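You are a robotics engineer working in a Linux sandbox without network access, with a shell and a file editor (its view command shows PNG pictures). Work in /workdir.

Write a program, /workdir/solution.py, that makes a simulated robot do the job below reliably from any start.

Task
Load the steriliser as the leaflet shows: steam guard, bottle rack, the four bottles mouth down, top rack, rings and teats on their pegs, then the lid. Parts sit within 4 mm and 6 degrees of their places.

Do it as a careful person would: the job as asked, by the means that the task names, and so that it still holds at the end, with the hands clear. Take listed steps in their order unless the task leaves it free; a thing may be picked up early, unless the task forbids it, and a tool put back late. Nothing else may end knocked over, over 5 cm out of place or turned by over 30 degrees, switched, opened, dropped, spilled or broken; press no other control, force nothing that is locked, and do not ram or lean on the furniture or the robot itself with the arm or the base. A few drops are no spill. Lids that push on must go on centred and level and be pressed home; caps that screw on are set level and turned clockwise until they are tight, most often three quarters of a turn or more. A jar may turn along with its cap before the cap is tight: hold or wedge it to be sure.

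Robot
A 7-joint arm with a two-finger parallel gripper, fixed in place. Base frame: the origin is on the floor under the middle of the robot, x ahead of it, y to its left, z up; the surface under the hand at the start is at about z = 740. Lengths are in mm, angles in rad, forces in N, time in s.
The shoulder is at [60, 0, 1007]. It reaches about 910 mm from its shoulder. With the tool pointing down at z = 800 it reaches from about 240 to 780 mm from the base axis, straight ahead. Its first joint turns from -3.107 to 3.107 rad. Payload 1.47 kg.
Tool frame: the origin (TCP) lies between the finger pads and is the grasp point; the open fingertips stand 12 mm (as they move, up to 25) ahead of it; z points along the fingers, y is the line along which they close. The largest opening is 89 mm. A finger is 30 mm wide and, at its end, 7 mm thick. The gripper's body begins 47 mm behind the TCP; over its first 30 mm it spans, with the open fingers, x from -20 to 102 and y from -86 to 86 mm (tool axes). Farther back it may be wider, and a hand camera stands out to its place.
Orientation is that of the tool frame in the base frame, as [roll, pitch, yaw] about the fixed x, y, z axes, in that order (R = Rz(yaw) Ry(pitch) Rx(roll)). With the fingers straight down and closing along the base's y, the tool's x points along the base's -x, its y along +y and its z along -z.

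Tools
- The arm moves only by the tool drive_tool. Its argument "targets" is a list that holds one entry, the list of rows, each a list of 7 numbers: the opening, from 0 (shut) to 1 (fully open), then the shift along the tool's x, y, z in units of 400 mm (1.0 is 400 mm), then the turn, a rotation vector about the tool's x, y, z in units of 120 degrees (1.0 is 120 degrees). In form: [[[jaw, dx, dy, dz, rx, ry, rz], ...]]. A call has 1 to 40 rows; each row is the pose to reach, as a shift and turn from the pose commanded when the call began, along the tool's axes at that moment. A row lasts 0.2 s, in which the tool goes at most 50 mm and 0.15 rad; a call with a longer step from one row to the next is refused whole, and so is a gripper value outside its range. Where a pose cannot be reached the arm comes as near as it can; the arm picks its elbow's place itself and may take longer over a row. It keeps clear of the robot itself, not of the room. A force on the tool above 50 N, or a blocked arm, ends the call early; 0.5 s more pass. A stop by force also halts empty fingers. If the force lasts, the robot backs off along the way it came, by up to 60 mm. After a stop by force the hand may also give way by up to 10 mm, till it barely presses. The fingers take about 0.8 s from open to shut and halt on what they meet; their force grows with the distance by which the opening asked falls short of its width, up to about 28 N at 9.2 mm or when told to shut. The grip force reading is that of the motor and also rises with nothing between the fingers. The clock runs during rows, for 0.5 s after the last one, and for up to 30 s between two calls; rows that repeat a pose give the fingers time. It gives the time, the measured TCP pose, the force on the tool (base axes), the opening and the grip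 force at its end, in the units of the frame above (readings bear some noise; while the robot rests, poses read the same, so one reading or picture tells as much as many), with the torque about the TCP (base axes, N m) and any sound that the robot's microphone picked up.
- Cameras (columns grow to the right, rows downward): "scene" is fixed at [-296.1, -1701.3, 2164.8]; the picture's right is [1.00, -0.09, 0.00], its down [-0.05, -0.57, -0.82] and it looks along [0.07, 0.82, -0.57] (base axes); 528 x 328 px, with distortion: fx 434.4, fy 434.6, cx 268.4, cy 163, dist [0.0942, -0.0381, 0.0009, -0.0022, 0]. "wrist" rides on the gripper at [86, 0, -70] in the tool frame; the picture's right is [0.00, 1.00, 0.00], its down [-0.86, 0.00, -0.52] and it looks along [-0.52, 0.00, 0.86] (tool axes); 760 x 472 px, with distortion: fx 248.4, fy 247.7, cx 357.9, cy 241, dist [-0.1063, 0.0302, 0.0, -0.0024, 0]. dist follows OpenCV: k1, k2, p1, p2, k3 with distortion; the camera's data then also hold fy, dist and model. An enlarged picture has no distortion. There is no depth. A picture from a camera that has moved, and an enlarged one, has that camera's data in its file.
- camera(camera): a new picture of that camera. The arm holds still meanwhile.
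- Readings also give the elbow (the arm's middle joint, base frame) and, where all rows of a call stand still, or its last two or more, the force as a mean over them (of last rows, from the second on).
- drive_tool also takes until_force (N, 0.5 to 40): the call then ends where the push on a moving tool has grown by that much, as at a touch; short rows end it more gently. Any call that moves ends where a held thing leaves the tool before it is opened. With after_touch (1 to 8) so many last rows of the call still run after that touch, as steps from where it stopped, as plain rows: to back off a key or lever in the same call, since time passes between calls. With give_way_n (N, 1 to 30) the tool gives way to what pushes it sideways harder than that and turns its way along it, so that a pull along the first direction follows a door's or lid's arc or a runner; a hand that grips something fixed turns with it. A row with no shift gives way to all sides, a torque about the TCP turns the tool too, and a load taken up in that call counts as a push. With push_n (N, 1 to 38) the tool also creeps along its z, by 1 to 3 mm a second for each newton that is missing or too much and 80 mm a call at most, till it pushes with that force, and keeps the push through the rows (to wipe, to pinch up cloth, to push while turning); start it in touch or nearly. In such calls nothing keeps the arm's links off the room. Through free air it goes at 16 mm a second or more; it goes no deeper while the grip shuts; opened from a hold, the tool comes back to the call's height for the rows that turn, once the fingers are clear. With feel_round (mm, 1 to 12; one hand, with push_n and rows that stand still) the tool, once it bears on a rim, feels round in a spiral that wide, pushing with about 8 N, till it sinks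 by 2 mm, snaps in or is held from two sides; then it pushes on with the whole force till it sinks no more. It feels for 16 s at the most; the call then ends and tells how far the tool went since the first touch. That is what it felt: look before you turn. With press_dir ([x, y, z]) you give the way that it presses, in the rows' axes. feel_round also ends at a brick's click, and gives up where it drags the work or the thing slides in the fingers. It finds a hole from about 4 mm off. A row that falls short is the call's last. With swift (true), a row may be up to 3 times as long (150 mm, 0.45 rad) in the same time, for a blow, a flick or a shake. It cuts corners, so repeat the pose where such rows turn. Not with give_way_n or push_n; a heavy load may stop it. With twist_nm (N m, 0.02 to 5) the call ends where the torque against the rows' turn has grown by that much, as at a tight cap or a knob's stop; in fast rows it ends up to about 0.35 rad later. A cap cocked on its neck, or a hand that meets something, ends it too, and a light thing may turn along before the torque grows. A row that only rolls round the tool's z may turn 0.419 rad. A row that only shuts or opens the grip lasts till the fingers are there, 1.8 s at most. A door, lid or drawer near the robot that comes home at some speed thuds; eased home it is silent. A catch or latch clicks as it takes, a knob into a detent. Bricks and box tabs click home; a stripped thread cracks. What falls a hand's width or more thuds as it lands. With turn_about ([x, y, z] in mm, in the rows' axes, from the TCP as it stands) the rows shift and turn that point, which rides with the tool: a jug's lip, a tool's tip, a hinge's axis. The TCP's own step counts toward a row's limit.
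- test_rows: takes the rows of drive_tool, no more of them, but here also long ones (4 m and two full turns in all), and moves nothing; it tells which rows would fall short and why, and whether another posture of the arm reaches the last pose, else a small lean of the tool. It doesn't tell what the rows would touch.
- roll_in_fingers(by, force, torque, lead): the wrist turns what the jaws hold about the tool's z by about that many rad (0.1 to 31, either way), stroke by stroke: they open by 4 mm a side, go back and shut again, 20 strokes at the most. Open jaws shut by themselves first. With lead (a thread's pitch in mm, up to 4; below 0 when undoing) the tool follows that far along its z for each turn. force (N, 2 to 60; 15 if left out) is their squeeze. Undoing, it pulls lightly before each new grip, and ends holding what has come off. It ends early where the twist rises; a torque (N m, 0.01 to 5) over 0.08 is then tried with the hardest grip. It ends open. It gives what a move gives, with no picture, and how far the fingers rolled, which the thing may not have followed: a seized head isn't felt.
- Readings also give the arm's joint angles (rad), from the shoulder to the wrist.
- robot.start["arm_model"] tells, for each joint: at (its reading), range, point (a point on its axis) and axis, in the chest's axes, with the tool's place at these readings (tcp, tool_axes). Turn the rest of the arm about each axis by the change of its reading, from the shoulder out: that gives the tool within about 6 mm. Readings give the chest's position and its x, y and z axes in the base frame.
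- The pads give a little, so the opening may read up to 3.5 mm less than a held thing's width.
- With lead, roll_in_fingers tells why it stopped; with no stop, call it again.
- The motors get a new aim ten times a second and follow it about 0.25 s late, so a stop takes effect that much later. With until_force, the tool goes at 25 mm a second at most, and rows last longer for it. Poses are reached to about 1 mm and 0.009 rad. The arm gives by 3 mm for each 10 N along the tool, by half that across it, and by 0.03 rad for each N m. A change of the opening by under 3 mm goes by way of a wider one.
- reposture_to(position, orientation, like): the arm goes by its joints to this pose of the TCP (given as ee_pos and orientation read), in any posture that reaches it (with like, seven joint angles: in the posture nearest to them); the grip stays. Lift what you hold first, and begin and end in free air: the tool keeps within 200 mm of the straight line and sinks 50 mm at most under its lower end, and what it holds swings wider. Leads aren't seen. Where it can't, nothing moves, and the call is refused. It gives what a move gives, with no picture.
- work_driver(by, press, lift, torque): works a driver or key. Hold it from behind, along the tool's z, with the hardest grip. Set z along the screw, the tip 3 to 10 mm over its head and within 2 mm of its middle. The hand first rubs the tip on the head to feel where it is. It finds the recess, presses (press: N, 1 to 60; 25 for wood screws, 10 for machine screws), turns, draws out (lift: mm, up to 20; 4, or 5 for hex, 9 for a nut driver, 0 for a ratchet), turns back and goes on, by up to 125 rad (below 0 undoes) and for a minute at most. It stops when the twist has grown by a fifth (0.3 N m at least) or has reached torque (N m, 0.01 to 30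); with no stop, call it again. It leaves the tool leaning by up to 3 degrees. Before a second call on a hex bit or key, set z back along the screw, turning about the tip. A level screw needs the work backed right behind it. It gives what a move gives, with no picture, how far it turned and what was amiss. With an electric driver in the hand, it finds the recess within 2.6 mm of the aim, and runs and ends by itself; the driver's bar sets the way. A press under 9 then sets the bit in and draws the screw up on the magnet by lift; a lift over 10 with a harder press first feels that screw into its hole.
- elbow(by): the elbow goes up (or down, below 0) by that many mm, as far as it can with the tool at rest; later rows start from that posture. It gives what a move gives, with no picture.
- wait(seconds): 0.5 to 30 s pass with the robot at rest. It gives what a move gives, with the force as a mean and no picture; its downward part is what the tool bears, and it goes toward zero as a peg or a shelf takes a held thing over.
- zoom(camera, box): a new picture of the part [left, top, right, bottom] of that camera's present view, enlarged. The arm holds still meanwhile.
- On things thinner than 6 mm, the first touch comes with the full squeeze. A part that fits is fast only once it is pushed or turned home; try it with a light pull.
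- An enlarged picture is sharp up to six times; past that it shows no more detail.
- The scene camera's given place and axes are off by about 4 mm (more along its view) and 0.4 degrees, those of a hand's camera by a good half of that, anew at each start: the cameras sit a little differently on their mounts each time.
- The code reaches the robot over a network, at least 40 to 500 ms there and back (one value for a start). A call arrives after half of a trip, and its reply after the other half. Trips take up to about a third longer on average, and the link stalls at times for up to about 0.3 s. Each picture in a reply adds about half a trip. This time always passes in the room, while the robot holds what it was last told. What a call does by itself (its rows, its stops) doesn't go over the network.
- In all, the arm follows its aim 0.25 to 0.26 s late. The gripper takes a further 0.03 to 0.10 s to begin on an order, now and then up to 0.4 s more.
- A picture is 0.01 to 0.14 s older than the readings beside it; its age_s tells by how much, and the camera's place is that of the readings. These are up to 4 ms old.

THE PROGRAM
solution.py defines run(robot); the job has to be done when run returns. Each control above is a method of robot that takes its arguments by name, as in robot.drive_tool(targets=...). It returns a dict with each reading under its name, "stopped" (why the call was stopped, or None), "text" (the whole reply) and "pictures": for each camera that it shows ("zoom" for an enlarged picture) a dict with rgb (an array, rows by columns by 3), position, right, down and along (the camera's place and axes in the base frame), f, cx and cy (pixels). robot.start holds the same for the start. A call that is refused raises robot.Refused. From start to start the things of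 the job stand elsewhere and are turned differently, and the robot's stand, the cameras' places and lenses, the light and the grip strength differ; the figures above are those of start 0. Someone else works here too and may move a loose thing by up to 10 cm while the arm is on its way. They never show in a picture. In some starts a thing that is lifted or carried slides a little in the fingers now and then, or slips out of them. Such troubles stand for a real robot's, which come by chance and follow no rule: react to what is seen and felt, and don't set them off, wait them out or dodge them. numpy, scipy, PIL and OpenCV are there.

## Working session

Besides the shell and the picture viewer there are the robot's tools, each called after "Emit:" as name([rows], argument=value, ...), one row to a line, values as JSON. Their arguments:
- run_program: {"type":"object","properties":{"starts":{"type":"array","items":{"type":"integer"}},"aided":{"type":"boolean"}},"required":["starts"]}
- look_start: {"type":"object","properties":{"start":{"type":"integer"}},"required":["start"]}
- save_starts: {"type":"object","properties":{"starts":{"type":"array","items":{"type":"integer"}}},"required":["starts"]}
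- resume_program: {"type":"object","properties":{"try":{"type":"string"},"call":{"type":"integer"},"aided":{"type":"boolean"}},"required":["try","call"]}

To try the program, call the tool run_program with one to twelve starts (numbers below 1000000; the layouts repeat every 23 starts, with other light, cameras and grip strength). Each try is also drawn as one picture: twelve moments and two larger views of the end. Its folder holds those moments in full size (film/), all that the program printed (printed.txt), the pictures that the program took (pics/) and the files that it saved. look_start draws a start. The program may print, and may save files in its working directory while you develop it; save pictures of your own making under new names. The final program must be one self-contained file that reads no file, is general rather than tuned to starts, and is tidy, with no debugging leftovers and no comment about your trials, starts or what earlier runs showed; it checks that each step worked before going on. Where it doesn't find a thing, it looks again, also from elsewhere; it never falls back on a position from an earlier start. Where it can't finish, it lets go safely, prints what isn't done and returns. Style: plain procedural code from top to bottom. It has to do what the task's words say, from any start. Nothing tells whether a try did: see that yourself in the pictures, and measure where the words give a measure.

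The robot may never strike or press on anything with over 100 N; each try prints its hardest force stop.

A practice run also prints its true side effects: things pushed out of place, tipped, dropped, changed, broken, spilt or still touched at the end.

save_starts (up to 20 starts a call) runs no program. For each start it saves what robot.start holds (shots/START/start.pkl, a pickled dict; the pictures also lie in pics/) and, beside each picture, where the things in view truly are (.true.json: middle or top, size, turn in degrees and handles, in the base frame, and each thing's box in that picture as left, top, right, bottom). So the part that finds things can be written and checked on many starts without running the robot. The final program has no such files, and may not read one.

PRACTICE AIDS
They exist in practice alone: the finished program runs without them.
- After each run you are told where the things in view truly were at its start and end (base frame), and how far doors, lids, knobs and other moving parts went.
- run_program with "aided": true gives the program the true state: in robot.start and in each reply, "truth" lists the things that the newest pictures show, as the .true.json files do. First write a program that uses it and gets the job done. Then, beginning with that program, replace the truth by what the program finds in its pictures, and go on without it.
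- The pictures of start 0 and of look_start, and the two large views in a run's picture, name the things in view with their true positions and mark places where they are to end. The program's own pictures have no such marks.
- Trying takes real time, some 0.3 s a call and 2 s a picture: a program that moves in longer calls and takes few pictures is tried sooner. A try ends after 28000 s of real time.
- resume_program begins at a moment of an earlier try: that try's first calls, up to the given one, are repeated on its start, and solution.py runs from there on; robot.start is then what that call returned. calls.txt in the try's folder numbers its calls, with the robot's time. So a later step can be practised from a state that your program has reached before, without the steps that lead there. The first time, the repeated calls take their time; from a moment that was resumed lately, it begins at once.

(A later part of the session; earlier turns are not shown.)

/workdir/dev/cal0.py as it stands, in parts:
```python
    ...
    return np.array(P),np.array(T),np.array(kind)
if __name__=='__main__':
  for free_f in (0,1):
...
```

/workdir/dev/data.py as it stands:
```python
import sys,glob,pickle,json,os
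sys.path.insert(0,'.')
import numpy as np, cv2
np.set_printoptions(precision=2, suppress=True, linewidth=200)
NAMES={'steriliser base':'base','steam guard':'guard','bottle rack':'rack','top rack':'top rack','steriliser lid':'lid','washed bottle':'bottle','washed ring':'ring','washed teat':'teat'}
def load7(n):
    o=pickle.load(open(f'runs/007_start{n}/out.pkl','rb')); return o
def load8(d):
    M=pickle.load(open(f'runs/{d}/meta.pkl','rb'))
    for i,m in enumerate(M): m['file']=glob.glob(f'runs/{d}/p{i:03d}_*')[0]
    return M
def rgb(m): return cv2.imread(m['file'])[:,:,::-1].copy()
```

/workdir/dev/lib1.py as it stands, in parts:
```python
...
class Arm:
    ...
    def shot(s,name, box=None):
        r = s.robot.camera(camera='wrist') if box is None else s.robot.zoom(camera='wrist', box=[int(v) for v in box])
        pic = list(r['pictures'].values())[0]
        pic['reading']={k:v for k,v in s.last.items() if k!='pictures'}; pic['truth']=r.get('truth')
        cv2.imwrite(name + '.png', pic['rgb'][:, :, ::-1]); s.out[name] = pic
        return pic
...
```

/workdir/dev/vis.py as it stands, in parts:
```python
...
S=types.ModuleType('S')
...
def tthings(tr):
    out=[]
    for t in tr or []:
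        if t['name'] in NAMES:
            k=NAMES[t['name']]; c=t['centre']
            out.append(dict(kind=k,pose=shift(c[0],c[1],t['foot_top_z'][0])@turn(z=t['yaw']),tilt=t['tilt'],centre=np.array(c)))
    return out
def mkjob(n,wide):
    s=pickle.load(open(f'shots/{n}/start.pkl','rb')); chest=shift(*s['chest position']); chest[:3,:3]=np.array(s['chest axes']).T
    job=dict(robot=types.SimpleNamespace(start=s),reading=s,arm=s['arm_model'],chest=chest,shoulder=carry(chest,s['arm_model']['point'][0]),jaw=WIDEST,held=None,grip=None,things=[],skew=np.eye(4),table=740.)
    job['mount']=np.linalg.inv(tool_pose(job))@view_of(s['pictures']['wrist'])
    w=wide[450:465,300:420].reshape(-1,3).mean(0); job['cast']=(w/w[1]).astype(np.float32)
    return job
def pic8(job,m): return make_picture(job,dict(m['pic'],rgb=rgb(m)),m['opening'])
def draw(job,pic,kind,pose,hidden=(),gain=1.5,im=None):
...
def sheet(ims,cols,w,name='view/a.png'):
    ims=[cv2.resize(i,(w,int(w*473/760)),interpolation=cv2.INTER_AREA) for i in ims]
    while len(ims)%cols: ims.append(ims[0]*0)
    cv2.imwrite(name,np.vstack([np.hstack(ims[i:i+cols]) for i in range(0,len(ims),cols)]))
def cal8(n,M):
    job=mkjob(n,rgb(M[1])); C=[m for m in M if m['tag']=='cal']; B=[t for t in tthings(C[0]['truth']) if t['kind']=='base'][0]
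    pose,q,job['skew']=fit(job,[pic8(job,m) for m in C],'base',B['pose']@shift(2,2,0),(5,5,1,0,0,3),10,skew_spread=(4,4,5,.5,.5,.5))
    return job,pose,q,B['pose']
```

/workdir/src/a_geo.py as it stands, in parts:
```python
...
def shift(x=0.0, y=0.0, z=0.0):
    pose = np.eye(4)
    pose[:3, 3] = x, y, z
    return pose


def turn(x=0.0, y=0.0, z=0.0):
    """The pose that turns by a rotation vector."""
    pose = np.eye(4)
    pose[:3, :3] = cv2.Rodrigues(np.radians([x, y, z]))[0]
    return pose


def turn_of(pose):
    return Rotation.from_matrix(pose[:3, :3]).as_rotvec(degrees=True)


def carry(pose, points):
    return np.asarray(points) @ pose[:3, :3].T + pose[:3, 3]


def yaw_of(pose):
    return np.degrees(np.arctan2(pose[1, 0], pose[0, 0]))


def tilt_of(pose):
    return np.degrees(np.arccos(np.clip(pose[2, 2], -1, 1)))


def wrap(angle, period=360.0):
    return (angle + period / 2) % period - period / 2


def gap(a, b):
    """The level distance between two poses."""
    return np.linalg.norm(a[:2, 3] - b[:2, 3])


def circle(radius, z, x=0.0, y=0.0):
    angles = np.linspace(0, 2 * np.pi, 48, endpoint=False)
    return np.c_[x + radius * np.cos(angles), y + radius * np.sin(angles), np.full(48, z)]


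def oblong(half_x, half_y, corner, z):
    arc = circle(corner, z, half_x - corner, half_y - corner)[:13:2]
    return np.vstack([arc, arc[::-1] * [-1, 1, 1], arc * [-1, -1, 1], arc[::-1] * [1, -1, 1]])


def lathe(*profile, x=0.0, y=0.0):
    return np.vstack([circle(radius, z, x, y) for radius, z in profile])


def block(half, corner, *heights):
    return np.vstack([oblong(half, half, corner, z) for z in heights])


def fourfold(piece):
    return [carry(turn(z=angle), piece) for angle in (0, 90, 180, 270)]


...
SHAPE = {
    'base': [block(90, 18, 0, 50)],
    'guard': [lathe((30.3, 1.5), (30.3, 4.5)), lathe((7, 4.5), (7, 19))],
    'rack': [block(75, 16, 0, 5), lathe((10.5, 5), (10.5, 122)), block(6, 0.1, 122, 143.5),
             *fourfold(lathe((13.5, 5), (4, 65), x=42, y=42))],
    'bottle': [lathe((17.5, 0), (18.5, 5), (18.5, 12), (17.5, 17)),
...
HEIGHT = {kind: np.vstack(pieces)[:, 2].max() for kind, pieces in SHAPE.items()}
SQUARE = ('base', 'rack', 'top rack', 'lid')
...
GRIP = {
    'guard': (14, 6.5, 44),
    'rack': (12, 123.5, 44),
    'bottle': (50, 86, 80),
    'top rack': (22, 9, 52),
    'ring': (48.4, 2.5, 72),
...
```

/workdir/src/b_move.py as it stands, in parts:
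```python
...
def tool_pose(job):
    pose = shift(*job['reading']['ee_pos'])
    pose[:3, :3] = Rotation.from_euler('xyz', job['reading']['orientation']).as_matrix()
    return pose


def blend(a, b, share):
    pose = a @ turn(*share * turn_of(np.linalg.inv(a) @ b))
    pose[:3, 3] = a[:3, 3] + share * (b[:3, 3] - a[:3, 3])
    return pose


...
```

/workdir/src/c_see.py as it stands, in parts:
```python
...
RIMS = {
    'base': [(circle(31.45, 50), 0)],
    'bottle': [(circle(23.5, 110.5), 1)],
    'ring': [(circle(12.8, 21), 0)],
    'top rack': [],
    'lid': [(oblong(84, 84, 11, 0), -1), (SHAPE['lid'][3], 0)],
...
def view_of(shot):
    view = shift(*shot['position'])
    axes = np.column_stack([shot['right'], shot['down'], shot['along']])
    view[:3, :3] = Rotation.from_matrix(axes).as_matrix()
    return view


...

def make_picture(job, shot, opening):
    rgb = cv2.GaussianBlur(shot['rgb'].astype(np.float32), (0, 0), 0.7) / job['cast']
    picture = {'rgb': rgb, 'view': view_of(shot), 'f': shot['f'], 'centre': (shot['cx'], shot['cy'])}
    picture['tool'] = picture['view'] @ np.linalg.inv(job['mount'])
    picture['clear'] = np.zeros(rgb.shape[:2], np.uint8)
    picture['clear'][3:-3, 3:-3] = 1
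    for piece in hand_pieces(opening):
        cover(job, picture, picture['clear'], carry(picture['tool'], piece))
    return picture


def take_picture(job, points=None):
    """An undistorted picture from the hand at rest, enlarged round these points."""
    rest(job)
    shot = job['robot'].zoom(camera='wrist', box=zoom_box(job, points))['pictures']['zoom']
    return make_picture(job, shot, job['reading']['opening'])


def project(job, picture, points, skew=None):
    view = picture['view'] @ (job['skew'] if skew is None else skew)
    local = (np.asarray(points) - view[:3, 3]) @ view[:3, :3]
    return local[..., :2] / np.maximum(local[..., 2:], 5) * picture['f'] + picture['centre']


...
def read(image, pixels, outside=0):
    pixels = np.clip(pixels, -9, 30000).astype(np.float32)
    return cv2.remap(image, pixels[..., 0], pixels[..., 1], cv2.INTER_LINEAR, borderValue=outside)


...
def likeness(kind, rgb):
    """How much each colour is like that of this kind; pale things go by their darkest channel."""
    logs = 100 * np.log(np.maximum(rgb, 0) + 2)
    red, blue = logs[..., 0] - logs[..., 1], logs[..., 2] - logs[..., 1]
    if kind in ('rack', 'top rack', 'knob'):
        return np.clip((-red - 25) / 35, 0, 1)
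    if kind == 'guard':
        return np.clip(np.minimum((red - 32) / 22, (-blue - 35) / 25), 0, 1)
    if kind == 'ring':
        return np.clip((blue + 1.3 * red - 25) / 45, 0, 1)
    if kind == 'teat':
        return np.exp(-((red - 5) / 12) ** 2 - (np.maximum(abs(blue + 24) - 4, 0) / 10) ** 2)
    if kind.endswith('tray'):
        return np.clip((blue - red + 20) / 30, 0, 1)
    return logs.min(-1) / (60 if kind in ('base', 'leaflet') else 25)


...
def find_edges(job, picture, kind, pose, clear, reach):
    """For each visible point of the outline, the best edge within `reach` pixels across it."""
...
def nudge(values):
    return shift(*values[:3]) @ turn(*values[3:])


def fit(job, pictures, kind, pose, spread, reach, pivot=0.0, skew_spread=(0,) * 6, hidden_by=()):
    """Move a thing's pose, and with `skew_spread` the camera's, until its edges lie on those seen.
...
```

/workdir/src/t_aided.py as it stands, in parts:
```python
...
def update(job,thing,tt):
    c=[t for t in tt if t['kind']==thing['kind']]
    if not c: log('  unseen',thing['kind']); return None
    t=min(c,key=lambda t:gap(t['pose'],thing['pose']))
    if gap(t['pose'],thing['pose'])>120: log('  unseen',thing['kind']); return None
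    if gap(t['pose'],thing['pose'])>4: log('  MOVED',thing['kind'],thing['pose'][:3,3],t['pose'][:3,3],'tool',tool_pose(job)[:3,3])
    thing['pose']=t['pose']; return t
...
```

View /workdir/view/a.png

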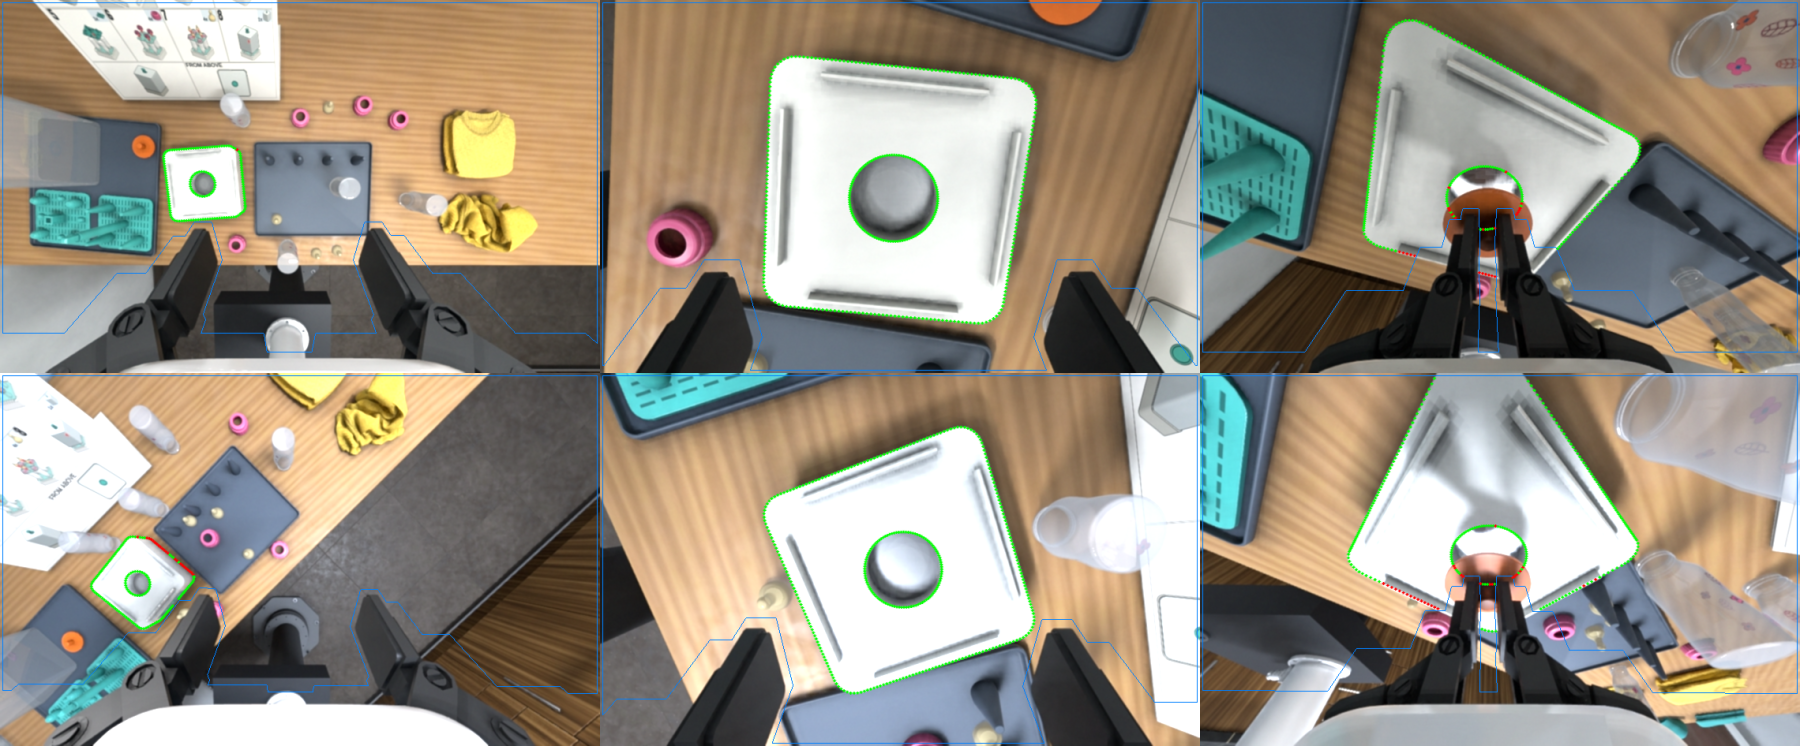

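```bash
cd /workdir; cat > dev/t2.py <<'EOF'
from vis import *
rng=np.random.default_rng(0); R={}; ims=[]
for n in (0,1,2,4):
    M=load8(f'008_start{n}'); job,pose,q,B=cal8(n,M)
    job['mount']=job['mount']@nudge(np.mean([np.r_[(D:=np.linalg.inv(m['tool']@job['mount'])@view_of(m['pic']))[:3,3],turn_of(D)] for m in M],0))
    off=pose[:3,3]-B[:3,3]; off[2]=0
    for i,m in enumerate(M):
        tag,_,kind=m['tag'].partition(' ')
        if tag not in ('hover','around','lifted','above','after') or not kind: continue
        T=[t for t in tthings(m['truth']) if t['kind']==kind]
        if not T: continue
        t=min(T,key=lambda t:gap(t['pose'],m['tool'])) if m['grip'] is None else min(T,key=lambda t:np.linalg.norm(t['pose'][:3,3]-(m['tool']@m['grip'])[:3,3]))
        if t['tilt']>3 or gap(t['pose'],m['tool'])>110: continue
        pic=pic8(job,m); sq=kind in SQUARE
        if m['grip'] is None:
            p0=t['pose']@nudge(np.r_[rng.uniform(-3,3,2),0,0,0,rng.uniform(-2,2)*sq]); p,q,_=fit(job,[pic],kind,p0,(8,8,3,0,0,5*sq),8)
        else:
            h=GRIP[kind][1]+8; G=m['tool']@m['grip']; G=G@turn(z=yaw_of(m['tool'])-yaw_of(G)) if not sq else G
            if np.linalg.norm(G[:3,3]-t['pose'][:3,3])>10: continue
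            p0=G@shift(z=h)@nudge(np.r_[rng.uniform(-2,2),0,rng.uniform(-2,2),0,rng.uniform(-3,3),0])@shift(z=-h)
            p,q,_=fit(job,[pic],kind,p0,(4,1,4,1,6,2*sq) if not sq else (4,4,4,5,5,3),8,pivot=h)
        e=carry(p,(0,0,HEIGHT[kind]/2))-t['centre']-off
        R.setdefault((kind,tag),[]).append(np.r_[carry(turn(z=-yaw_of(m['tool'])),e),tilt_of(p),wrap(yaw_of(p)-yaw_of(t['pose']),90)*sq,q])
        if np.abs(e[:2]).max()>2.5 or q<0.45: print('BAD',n,i,m['tag'],e,q); ims.append(draw(job,pic,kind,p))
for k,v in R.items(): v=np.array(v); print('%-9s%-7s%3d'%(*k,len(v)),'mean',v.mean(0),'sd',v.std(0)[:5].round(1),'qmin %.2f'%v[:,5].min())
if ims: sheet(ims[:12],4,450)
EOF
python3 dev/t2.py
```

```text
BAD 0 17 after guard [-0.27 -0.03  0.23] 0.3617021276595745
BAD 0 129 after lid [-3.1  -0.28 -3.89] 0.4191343963553531
BAD 2 17 after guard [-0.13 -0.4   0.61] 0.3465346534653465
BAD 4 14 above guard [0.53 2.12 2.36] 0.0
BAD 4 17 after guard [-0.89 -1.47  0.5 ] 0.0
BAD 4 96 hover teat [-2.72 -2.77  0.49] 0.30857142857142855
BAD 4 108 hover teat [-3.21 -2.06  0.05] 0.36585365853658536
guard    hover    4 mean [-0.37  0.22  0.17  0.    0.    0.84] sd [0.3 0.4 0.1 0.  0. ] qmin 0.68
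guard    around   4 mean [-0.66  0.27 -0.11  0.    0.    0.86] sd [0.6 0.3 0.4 0.  0. ] qmin 0.65
guard    lifted   4 mean [0.2  0.23 0.02 0.39 0.   0.9 ] sd [0.4 0.6 0.2 0.3 0. ] qmin 0.73
guard    above    4 mean [-0.12 -0.27  1.06  2.37  0.    0.44] sd [1.3 0.2 0.9 1.5 0. ] qmin 0.00
guard    after    4 mean [-0.23  0.2   0.58  0.    0.    0.29] sd [0.9 0.5 0.3 0.  0. ] qmin 0.00
rack     hover    4 mean [-0.07 -0.09 -1.74  0.   -0.05  0.98] sd [0.3 0.5 0.2 0.  0.6] qmin 0.95
rack     around   4 mean [-0.09  0.04 -1.51  0.   -0.03  0.97] sd [0.1 0.5 0.1 0.  0.6] qmin 0.94
rack     lifted   4 mean [ 0.24 -0.   -0.73  0.43 -0.1   0.88] sd [0.8 0.1 1.4 0.5 0.6] qmin 0.67
rack     above    4 mean [ 0.45  0.04 -1.33  0.52 -0.05  0.93] sd [0.2 0.2 0.4 0.3 0.3] qmin 0.85
rack     after    4 mean [ 0.69 -0.04 -1.14  0.    0.18  0.88] sd [0.3 0.2 0.5 0.  0.5] qmin 0.85
bottle   hover   16 mean [0.9  0.07 1.95 0.   0.   0.91] sd [0.5 0.3 0.7 0.  0. ] qmin 0.80
bottle   around  16 mean [1.23 0.06 1.41 0.   0.   0.88] sd [0.4 0.3 0.3 0.  0. ] qmin 0.80
bottle   lifted  16 mean [1.34 0.11 1.51 0.35 0.   0.88] sd [0.5 0.3 0.4 0.2 0. ] qmin 0.74
bottle   above   15 mean [ 1.39 -0.24  1.51  0.54  0.    0.87] sd [0.5 0.3 0.4 0.4 0. ] qmin 0.79
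bottle   after   15 mean [ 0.59 -0.19  1.34  0.    0.    0.78] sd [0.3 0.4 0.7 0.  0. ] qmin 0.63
top rack hover    4 mean [-0.07 -0.51 -0.48  0.    0.    0.97] sd [0.6 0.4 0.2 0.  0.6] qmin 0.95
top rack around   4 mean [-0.18 -0.51 -0.26  0.    0.02  0.97] sd [0.6 0.5 0.1 0.  0.5] qmin 0.91
top rack lifted   4 mean [ 0.37 -0.5  -0.3   0.27  0.01  0.97] sd [0.4 0.5 0.2 0.3 0.5] qmin 0.95
top rack above    4 mean [ 0.35  0.07  0.05  0.19 -0.04  0.95] sd [0.3 0.3 0.3 0.1 0.6] qmin 0.90
top rack after    4 mean [-0.11  0.21 -0.47  0.   -0.19  0.89] sd [0.3 0.5 0.1 0.  0.3] qmin 0.75
ring     hover   20 mean [-0.06  0.16  0.03  0.    0.    0.98] sd [0.4 0.3 0.6 0.  0. ] qmin 0.91
ring     around  18 mean [-0.28  0.12  0.11  0.    0.    0.93] sd [0.4 0.3 0.4 0.  0. ] qmin 0.85
ring     lifted  15 mean [-0.    0.14 -0.3   0.45  0.    1.  ] sd [0.5 0.3 1.  0.3 0. ] qmin 0.97
ring     above   15 mean [ 0.11 -0.18 -0.17  0.44  0.    0.97] sd [0.5 0.4 0.7 0.4 0. ] qmin 0.89
ring     after   15 mean [-0.16 -0.13 -0.39  0.    0.    0.96] sd [0.4 0.4 0.7 0.  0. ] qmin 0.93
teat     hover   18 mean [ 0.16 -0.24  1.21  0.    0.    0.89] sd [1.4 0.5 0.5 0.  0. ] qmin 0.31
teat     around  11 mean [ 0.65 -0.08  0.93  0.    0.    0.99] sd [0.4 0.3 0.2 0.  0. ] qmin 0.95
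teat     lifted  11 mean [ 0.38 -0.03  0.79  0.72  0.    1.  ] sd [0.7 0.3 0.9 0.6 0. ] qmin 0.96
teat     above   11 mean [ 0.36 -0.22  0.76  0.82  0.    1.  ] sd [0.5 0.3 0.5 0.3 0. ] qmin 0.99
teat     after   11 mean [ 0.68 -0.05  1.    0.    0.    0.91] sd [0.4 0.4 0.3 0.  0. ] qmin 0.76
lid      hover    4 mean [ 0.28  0.   -3.66  0.   -0.09  0.89] sd [0.3 0.3 0.4 0.  0.6] qmin 0.86
lid      around   4 mean [ 0.16 -0.04 -3.22  0.   -0.02  0.9 ] sd [0.1 0.4 0.1 0.  0.6] qmin 0.87
lid      lifted   4 mean [ 0.01 -0.27 -3.33  0.28 -0.02  0.86] sd [0.3 0.4 0.3 0.2 0.6] qmin 0.83
lid      above    3 mean [ 0.29 -0.27 -3.64  0.77 -0.04  0.7 ] sd [0.3 0.3 0.2 0.1 0.4] qmin 0.67
lid      after    3 mean [-0.93  0.36 -4.16  0.    0.23  0.49] sd [1.3 0.8 0.3 0.  0.4] qmin 0.42
```

```bash
cd /workdir; cat > dev/t3.py <<'EOF'
from vis import *
ims=[]; J={}
for a in sys.argv[2:]:
    d,i=a.split(':'); d=d if '_' in d else f'008_start{d}'; n=int(d.split('start')[1]); M=load8(d)
    if d not in J: J[d]=cal8(n,M)
    job,pose,q,B=J[d]; m=M[int(i)]; kind=m['tag'].partition(' ')[2]
    T=[t for t in tthings(m['truth']) if t['kind']==kind]; t=min(T,key=lambda t:gap(t['pose'],m['tool'])); pic=pic8(job,m)
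    p,q,_=fit(job,[pic],kind,t['pose'],(2,2,0,0,0,1),3)
    im=draw(job,pic,kind,p,gain=110/pic['rgb'].mean()); cv2.putText(im,a+m['tag'],(5,20),0,.7,(0,255,255),2); ims.append(im)
sheet(ims,int(sys.argv[1]),760 if int(sys.argv[1])<3 else 600)
EOF
ls runs/008_start4/p0{26,29,96}* runs/008_start4/p1{08,17,20,24}*; python3 dev/t3.py 2 4:14 4:17 4:26 4:96 4:117 4:120
```

```text
runs/008_start4/p026_hoverbottle.png
runs/008_start4/p029_liftedbottle.png
runs/008_start4/p096_hoverteat.png
runs/008_start4/p108_hoverteat.png
runs/008_start4/p117_hoverlid.png
runs/008_start4/p120_liftedlid.png
runs/008_start4/p124_afterlid.png
```

View /workdir/view/a.png

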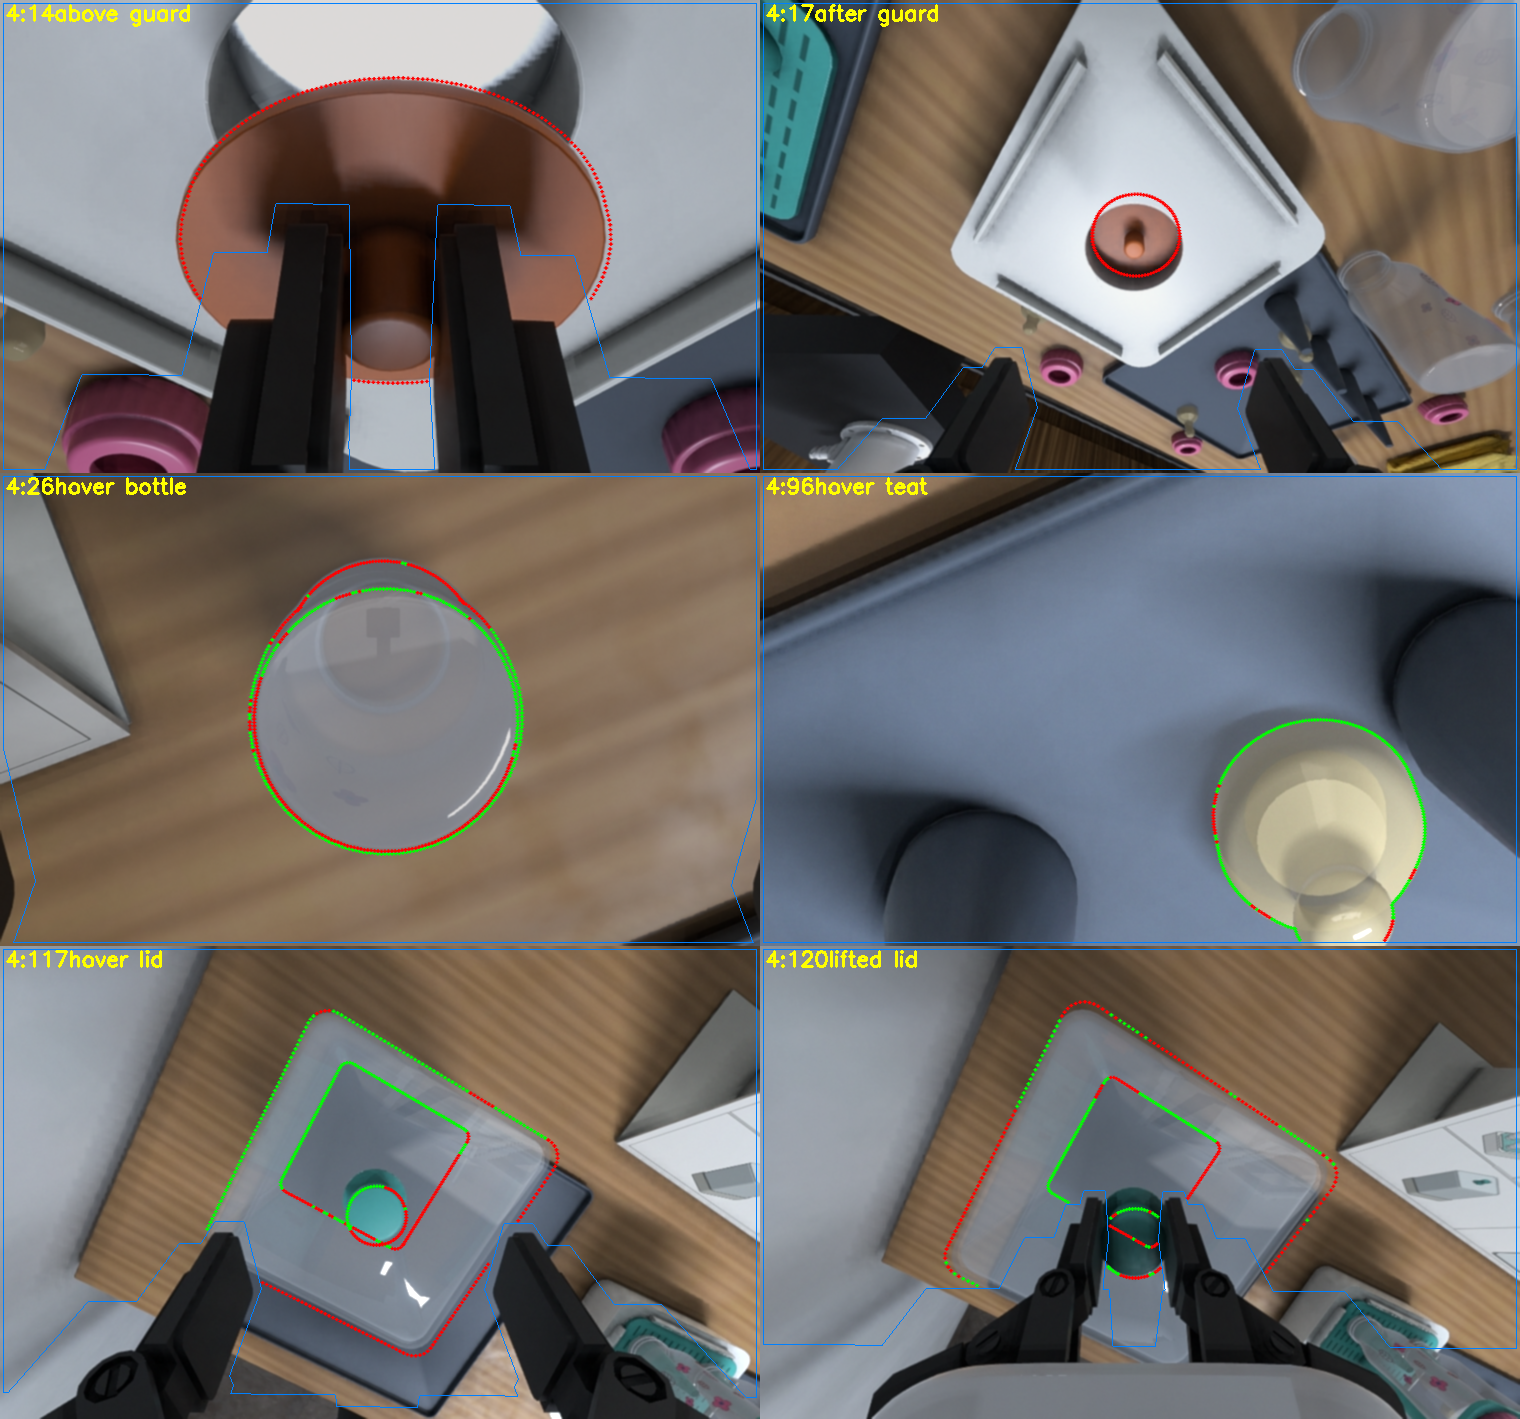

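```bash
cd /workdir; python3 - <<'EOF'
s=open('src/c_see.py').read()
a=s.index("    if kind in ('rack', 'top rack', 'knob')"); b=s.index("    if kind == 'teat':")
s=s[:a]+'''    if kind in ('rack', 'top rack', 'knob'):
        return np.interp(-red, (0, 25, 65), (0, 0.2, 1))
    if kind == 'guard':
        return np.interp(red - np.maximum(blue, -1.4 * red) / 2, (0, 40, 100), (0, 0.35, 1))
    if kind == 'ring':
        return np.interp(blue + 1.3 * red, (10, 70), (0, 1))
'''+s[b:]
open('src/c_see.py','w').write(s)
EOF
cat > dev/t4.py <<'EOF'
from vis import *
O=[load7(n) for n in range(12)]
D=[]
for n,o in enumerate(O):
    job=mkjob(n,o['ov1']['rgb']); sh=[p for k,p in o.items() if k.startswith('base')]
    tools=[tool_pose(dict(reading=p['reading'])) for p in o.values()]
    job['mount']=job['mount']@nudge(np.mean([np.r_[(E:=np.linalg.inv(t@job['mount'])@view_of(p))[:3,3],turn_of(E)] for t,p in zip(tools,o.values())],0))
    if n<4: print(job['mount'][:3].ravel().round(4).tolist())
    D.append((job,[make_picture(job,p,88.8) for p in sh],[t for t in tthings(o['base0']['truth']) if t['kind']=='base'][0]['pose'],tools[5:]))
for half,mode in ((90,0),(90,1),(90,2),(90.3,2),(89.7,2)):
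    S.SHAPE['base']=[block(half,18,0,50)]; S.RIMS['base']=[(circle(31.45*half/90,50),0)]; Z=[];E=[]
    for job,P,B,tools in D:
        P=[dict(p,view=[p['view'],t@job['mount'],blend(p['view'],t@job['mount'],.5)][mode]) for p,t in zip(P,tools)]
        pose,q,sk=fit(job,P,'base',B,(5,5,2,0,0,3),10,skew_spread=(4,4,5,.5,.5,.5)); Z.append(np.r_[pose[2,3]-740,sk[:3,3]])
        for p in P: E.append((fit(dict(job,skew=sk),[p],'base',pose,(2,2,0,0,0,1),2)[0]-pose)[:2,3])
    print(half,mode,np.mean(Z,0),np.std(Z,0),'view scatter',np.std(E,0))
EOF
python3 dev/t4.py
```

```text
[-0.0001, -0.8564, -0.5163, 85.9133, 1.0, -0.0004, 0.0005, 0.2386, -0.0007, -0.5163, 0.8564, -70.6418]
[0.0003, -0.8559, -0.5171, 85.7945, 1.0, 0.0005, -0.0003, 0.1636, 0.0005, -0.5171, 0.8559, -70.7424]
[-0.0018, -0.8554, -0.518, 85.9836, 1.0, -0.0017, -0.0006, -0.0315, -0.0004, -0.518, 0.8554, -70.4986]
[0.0, -0.8562, -0.5166, 85.6539, 1.0, -0.0003, 0.0006, -0.2321, -0.0007, -0.5166, 0.8562, -70.7572]
90 0 [0.67 0.37 0.27 0.66] [0.33 1.34 1.42 2.45] view scatter [0.07 0.08]
90 1 [0.29 0.46 0.38 0.98] [0.29 1.66 1.29 2.37] view scatter [0.09 0.09]
90 2 [0.48 0.42 0.33 0.81] [0.23 1.47 1.27 2.4 ] view scatter [0.06 0.07]
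90.3 2 [ 0.46  0.42  0.3  -0.11] [0.23 1.49 1.28 2.4 ] view scatter [0.06 0.06]
89.7 2 [0.51 0.41 0.36 1.73] [0.24 1.46 1.26 2.4 ] view scatter [0.06 0.07]
```

```bash
cd /workdir; python3 - <<'EOF'
s=open('src/c_see.py').read()
a=s.index("def make_picture"); b=s.index("    picture['clear'] = np.zeros")
s=s[:a]+'''def make_picture(job, shot, tool, opening):
    """A shot with its colour cast taken out, its place, and a mask of what the hand leaves clear."""
    job['mounts'].append(np.linalg.inv(tool) @ view_of(shot))
    job['mount'] = np.mean(job['mounts'], axis=0)
    picture = {'rgb': cv2.GaussianBlur(shot['rgb'].astype(np.float32), (0, 0), 0.7) / job['cast'],
               'view': blend(view_of(shot), tool @ job['mount'], 0.5),
               'f': shot['f'], 'centre': (shot['cx'], shot['cy'])}
    picture['tool'] = picture['view'] @ np.linalg.inv(job['mount'])
'''+s[b:]
s=s.replace("rgb.shape[:2], np.uint8)","shot['rgb'].shape[:2], np.uint8)").replace("make_picture(job, shot, job['reading']['opening'])","make_picture(job, shot, tool_pose(job), job['reading']['opening'])").replace("circle(31.45, 50)","circle(31.45, 50.5)")
open('src/c_see.py','w').write(s)
s=open('src/a_geo.py').read().replace("block(90, 18, 0, 50)","block(90, 18, 0, 50.5)"); open('src/a_geo.py','w').write(s)
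s=open('dev/vis.py').read()
s=s.replace("view_of(s['pictures']['wrist'])\n","view_of(s['pictures']['wrist']); job['mounts']=[job['mount']]\n").replace("rgb=rgb(m)),m['opening'])","rgb=rgb(m)),m['tool'],m['opening'])").replace("job=mkjob(n,rgb(M[1]));","job=mkjob(n,rgb(M[1])); [pic8(job,m) for m in M[:5]];")
s+='''def pic7(job,p): return make_picture(job,p,tool_pose(dict(reading=p['reading'])),88.8)
'''
open('dev/vis.py','w').write(s)
s=open('dev/t2.py').read(); a=s.index("    job['mount']=job['mount']@nudge"); b=s.index("    off="); open('dev/t2.py','w').write(s[:a]+s[b:])
EOF
cat > dev/dim2.py <<'EOF'
from vis import *
from scipy.optimize import least_squares
def gather(kind,tags,runs=('008_start0','008_start1','008_start2','008_start4'),most=40):
    out=[]
    for d in runs:
        M=load8(d); job,pose,q,B=cal8(int(d.split('start')[1]),M); off=pose[:3,3]-B[:3,3]; off[2]=0
        for m in M:
            tag,_,k=m['tag'].partition(' ')
            if k!=kind or tag not in tags: continue
            T=[t for t in tthings(m['truth']) if t['kind']==kind]
            if not T: continue
            t=min(T,key=lambda t:gap(t['pose'],m['tool']))
            if t['tilt']>1 or gap(t['pose'],m['tool'])>(60 if tag!='hover' else 15): continue
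            out.append([job,pic8(job,m),shift(*off)@t['pose']])
    return out[::max(1,len(out)//most)]
def tune(kind,data,fn,d0,fixed=(),reach=(4,2,1,0.6),prior=0.05):
    d=dict(d0); keys=[k for k in d if k not in fixed]; sq=kind in SQUARE or 'tray' in kind or kind=='leaflet'
    for rc in reach:
        S.SHAPE[kind],S.RIMS[kind]=fn(d); obs=[]; Q=[]
        for e in data:
            job,pic,p0=e; p,q,_=fit(job,[pic],kind,p0,(.04,.04,0,0,0,.1*sq) if 'tray' not in kind and kind!='leaflet' else (5,5,0,0,0,2),2); Q.append(q)
            sc=pic['f']/np.linalg.norm(pic['view'][:3,3]-p[:3,3])
            P,N,seen,g=find_edges(job,pic,kind,p,pic['clear'],max(2.5,rc*sc)); pcs=S.SHAPE[kind]+[r for r,_ in S.RIMS[kind]]
            uv=project(job,pic,carry(p,P)); dist=[]
            for pc in pcs: dist.append(abs(hd(project(job,pic,carry(p,pc)),uv)))
            obs.append((job,pic,p,seen[g][::2],np.argmin(dist,0)[g][::2],sc))
        x0=np.array([d0[k] for k in keys],float)
        def res(x):
            a,b=fn(dict(d,**dict(zip(keys,x)))); pcs=a+[r for r,_ in b]
            return np.concatenate([hd(project(job,pic,carry(p,pc)),seen[w==i])/sc for job,pic,p,seen,w,sc in obs for i,pc in enumerate(pcs) if (w==i).any()]+[(x-x0)*prior*np.sqrt(len(obs))])
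        s=least_squares(res,[d[k] for k in keys],loss='cauchy',f_scale=max(.15,rc/5),diff_step=1e-3,max_nfev=8); d.update(zip(keys,s.x))
    S.SHAPE[kind],S.RIMS[kind]=fn(d)
    print(kind,len(data),{k:round(float(v),2) for k,v in d.items()},'med %.2f q %.2f'%(np.median(np.abs(s.fun)),np.mean(Q)))
    return obs
def hd(pts,uv):
    h=pts[cv2.convexHull(pts.astype(np.float32),returnPoints=False).ravel()]; e=np.roll(h,-1,0)-h; L=np.linalg.norm(e,axis=1); n=(e[:,::-1]*[1,-1])[L>1e-3]/L[L>1e-3,None]
    return (uv@n.T-(n*h[L>1e-3]).sum(1)).max(1)
if __name__=='__main__':
  for kind in sys.argv[1:]:
    if kind=='bottle':
        fn=lambda d:([lathe((d['r0'],d['z0']),(d['r1'],5),(d['r1'],12),(17.5,17)),lathe((17.5,17),(d['r2'],d['z2']),(d['r3'],65)),lathe((d['r3'],65),(d['r4'],100),(d['r5'],109),(d['r6'],112))],[(circle(d['m'],d['mz']),1)])
        obs=tune(kind,gather(kind,('hover','around'),most=24),fn,dict(r0=17.5,z0=0.1,r1=18.5,r2=25,z2=34,r3=23.5,r4=25,r5=24.8,r6=23,m=24.3,mz=110.5))
    if kind=='teat':
        fn=lambda d:([lathe((d['r0'],0),(d['r1'],7),(d['r2'],12),(d['r3'],18.5)),lathe((5,18.5),(d['r4'],d['z4']),(d['r5'],34.5),(2,d['z6']))],[])
        obs=tune(kind,gather(kind,('hover','around','after'),most=30),fn,dict(r0=14.7,r1=14.5,r2=12.5,r3=5.7,r4=6.2,z4=30,r5=4.3,z6=36))
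    if kind=='ring':
        fn=lambda d:([lathe((d['r0'],d['z0']),(d['r1'],d['z1'])),lathe((d['r2'],12.6),(d['r2'],18.7),(d['r3'],21))],[(circle(d['m'],d['mz']),0)])
        obs=tune(kind,gather(kind,('hover','around'),most=24),fn,dict(r0=24.2,z0=.1,r1=24.2,z1=12.6,r2=21,r3=19,m=12.8,mz=21))
    if kind=='guard':
        fn=lambda d:([lathe((d['r0'],d['z0']),(d['r1'],d['z1'])),lathe((7,4.5),(7,19))],[(lathe((d['k'],d['kz'])),0)])
        obs=tune(kind,gather(kind,('hover','around','shut')),fn,dict(r0=30.3,z0=1.5,r1=30.3,z1=4.5,k=7,kz=19))
    if kind=='rack':
        fn=lambda d:([block(d['h'],d['c'],d['z0'],d['z1']),lathe((d['p'],5),(d['p'],122)),block(6,.1,122,d['t']),*fourfold(lathe((13.5,5),(d['r'],d['z']),x=42,y=42))],[])
        obs=tune(kind,gather(kind,('hover','around','shut','after')),fn,dict(h=75,c=16,z0=.1,z1=5,p=10.5,t=143.5,r=4,z=65))
    if kind=='top rack':
        fn=lambda d:([block(d['h'],d['c'],d['z0'],d['z1'])]+S.SHAPE[kind][1:],[(block(d['s'],.1,d['sz']),0)])
        obs=tune(kind,gather(kind,('hover','around','shut','after')),fn,dict(h=75,c=16,z0=.1,z1=4,s=6.6,sz=34))
    if kind=='lid':
        fn=lambda d:([np.vstack([block(d['h0'],d['c0'],0),block(d['h1'],d['c1'],d['z1']),block(d['h2'],d['c1'],d['z2'])]),lathe((20,178.5),(20,180)),lathe((13,180),(13,200)),lathe((16,203),(16,208.5))],[(oblong(d['b'],d['b'],d['bc'],d['bz']),-1),(lathe((d['k'],d['kz']),(d['k2'],208.5)),0)])
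        obs=tune(kind,gather(kind,('hover','around','shut','after')),fn,dict(h0=85.8,c0=13,h1=85,c1=14,z1=172,h2=81,z2=177.5,b=84,bc=11,bz=.1,k=15.5,kz=204,k2=14))
    sheet([draw(j,p,kind,x,gain=110/p['rgb'].mean()) for j,p,x,*_ in obs[::max(1,len(obs)//6)][:6]],3,600,'view/d_%s.png'%kind.replace(' ',''))
EOF
export OMP_NUM_THREADS=1; (python3 dev/dim2.py bottle guard rack "top rack" > /tmp/a.txt 2>&1 & python3 dev/dim2.py lid teat ring > /tmp/b.txt 2>&1; wait); cat /tmp/a.txt /tmp/b.txt
```

```text
bottle 32 {'r0': 17.23, 'z0': 130.83, 'r1': 19.12, 'r2': 25.7, 'z2': 34.27, 'r3': 24.15, 'r4': 25.34, 'r5': 24.58, 'r6': 22.89, 'm': 23.78, 'mz': 110.74} med 0.38 q 0.76
guard 12 {'r0': 29.88, 'z0': 0.9, 'r1': 30.31, 'z1': 4.3, 'k': 6.43, 'kz': 18.45} med 0.19 q 0.83
rack 16 {'h': 74.91, 'c': 15.78, 'z0': 0.33, 'z1': 4.56, 'p': 10.31, 't': 143.55, 'r': 4.62, 'z': 64.16} med 0.39 q 0.88
top rack 16 {'h': 74.87, 'c': 15.86, 'z0': 3.76, 'z1': 3.76, 's': 6.54, 'sz': 34.24} med 0.28 q 0.79
lid 12 {'h0': 85.8, 'c0': 13.0, 'h1': 87.08, 'c1': 15.22, 'z1': 169.04, 'h2': 83.68, 'z2': 177.02, 'b': 84.89, 'bc': 12.86, 'bz': -7.24, 'k': 15.91, 'kz': 204.68, 'k2': 13.97} med 0.64 q 0.76
teat 35 {'r0': 15.0, 'r1': 14.41, 'r2': 12.35, 'r3': 5.7, 'r4': 6.29, 'z4': 30.25, 'r5': 4.33, 'z6': 36.0} med 0.27 q 0.74
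ring 36 {'r0': 24.49, 'z0': 0.78, 'r1': 23.81, 'z1': 12.67, 'r2': 20.74, 'r3': 18.48, 'm': 12.76, 'mz': 20.97} med 0.21 q 0.81
```

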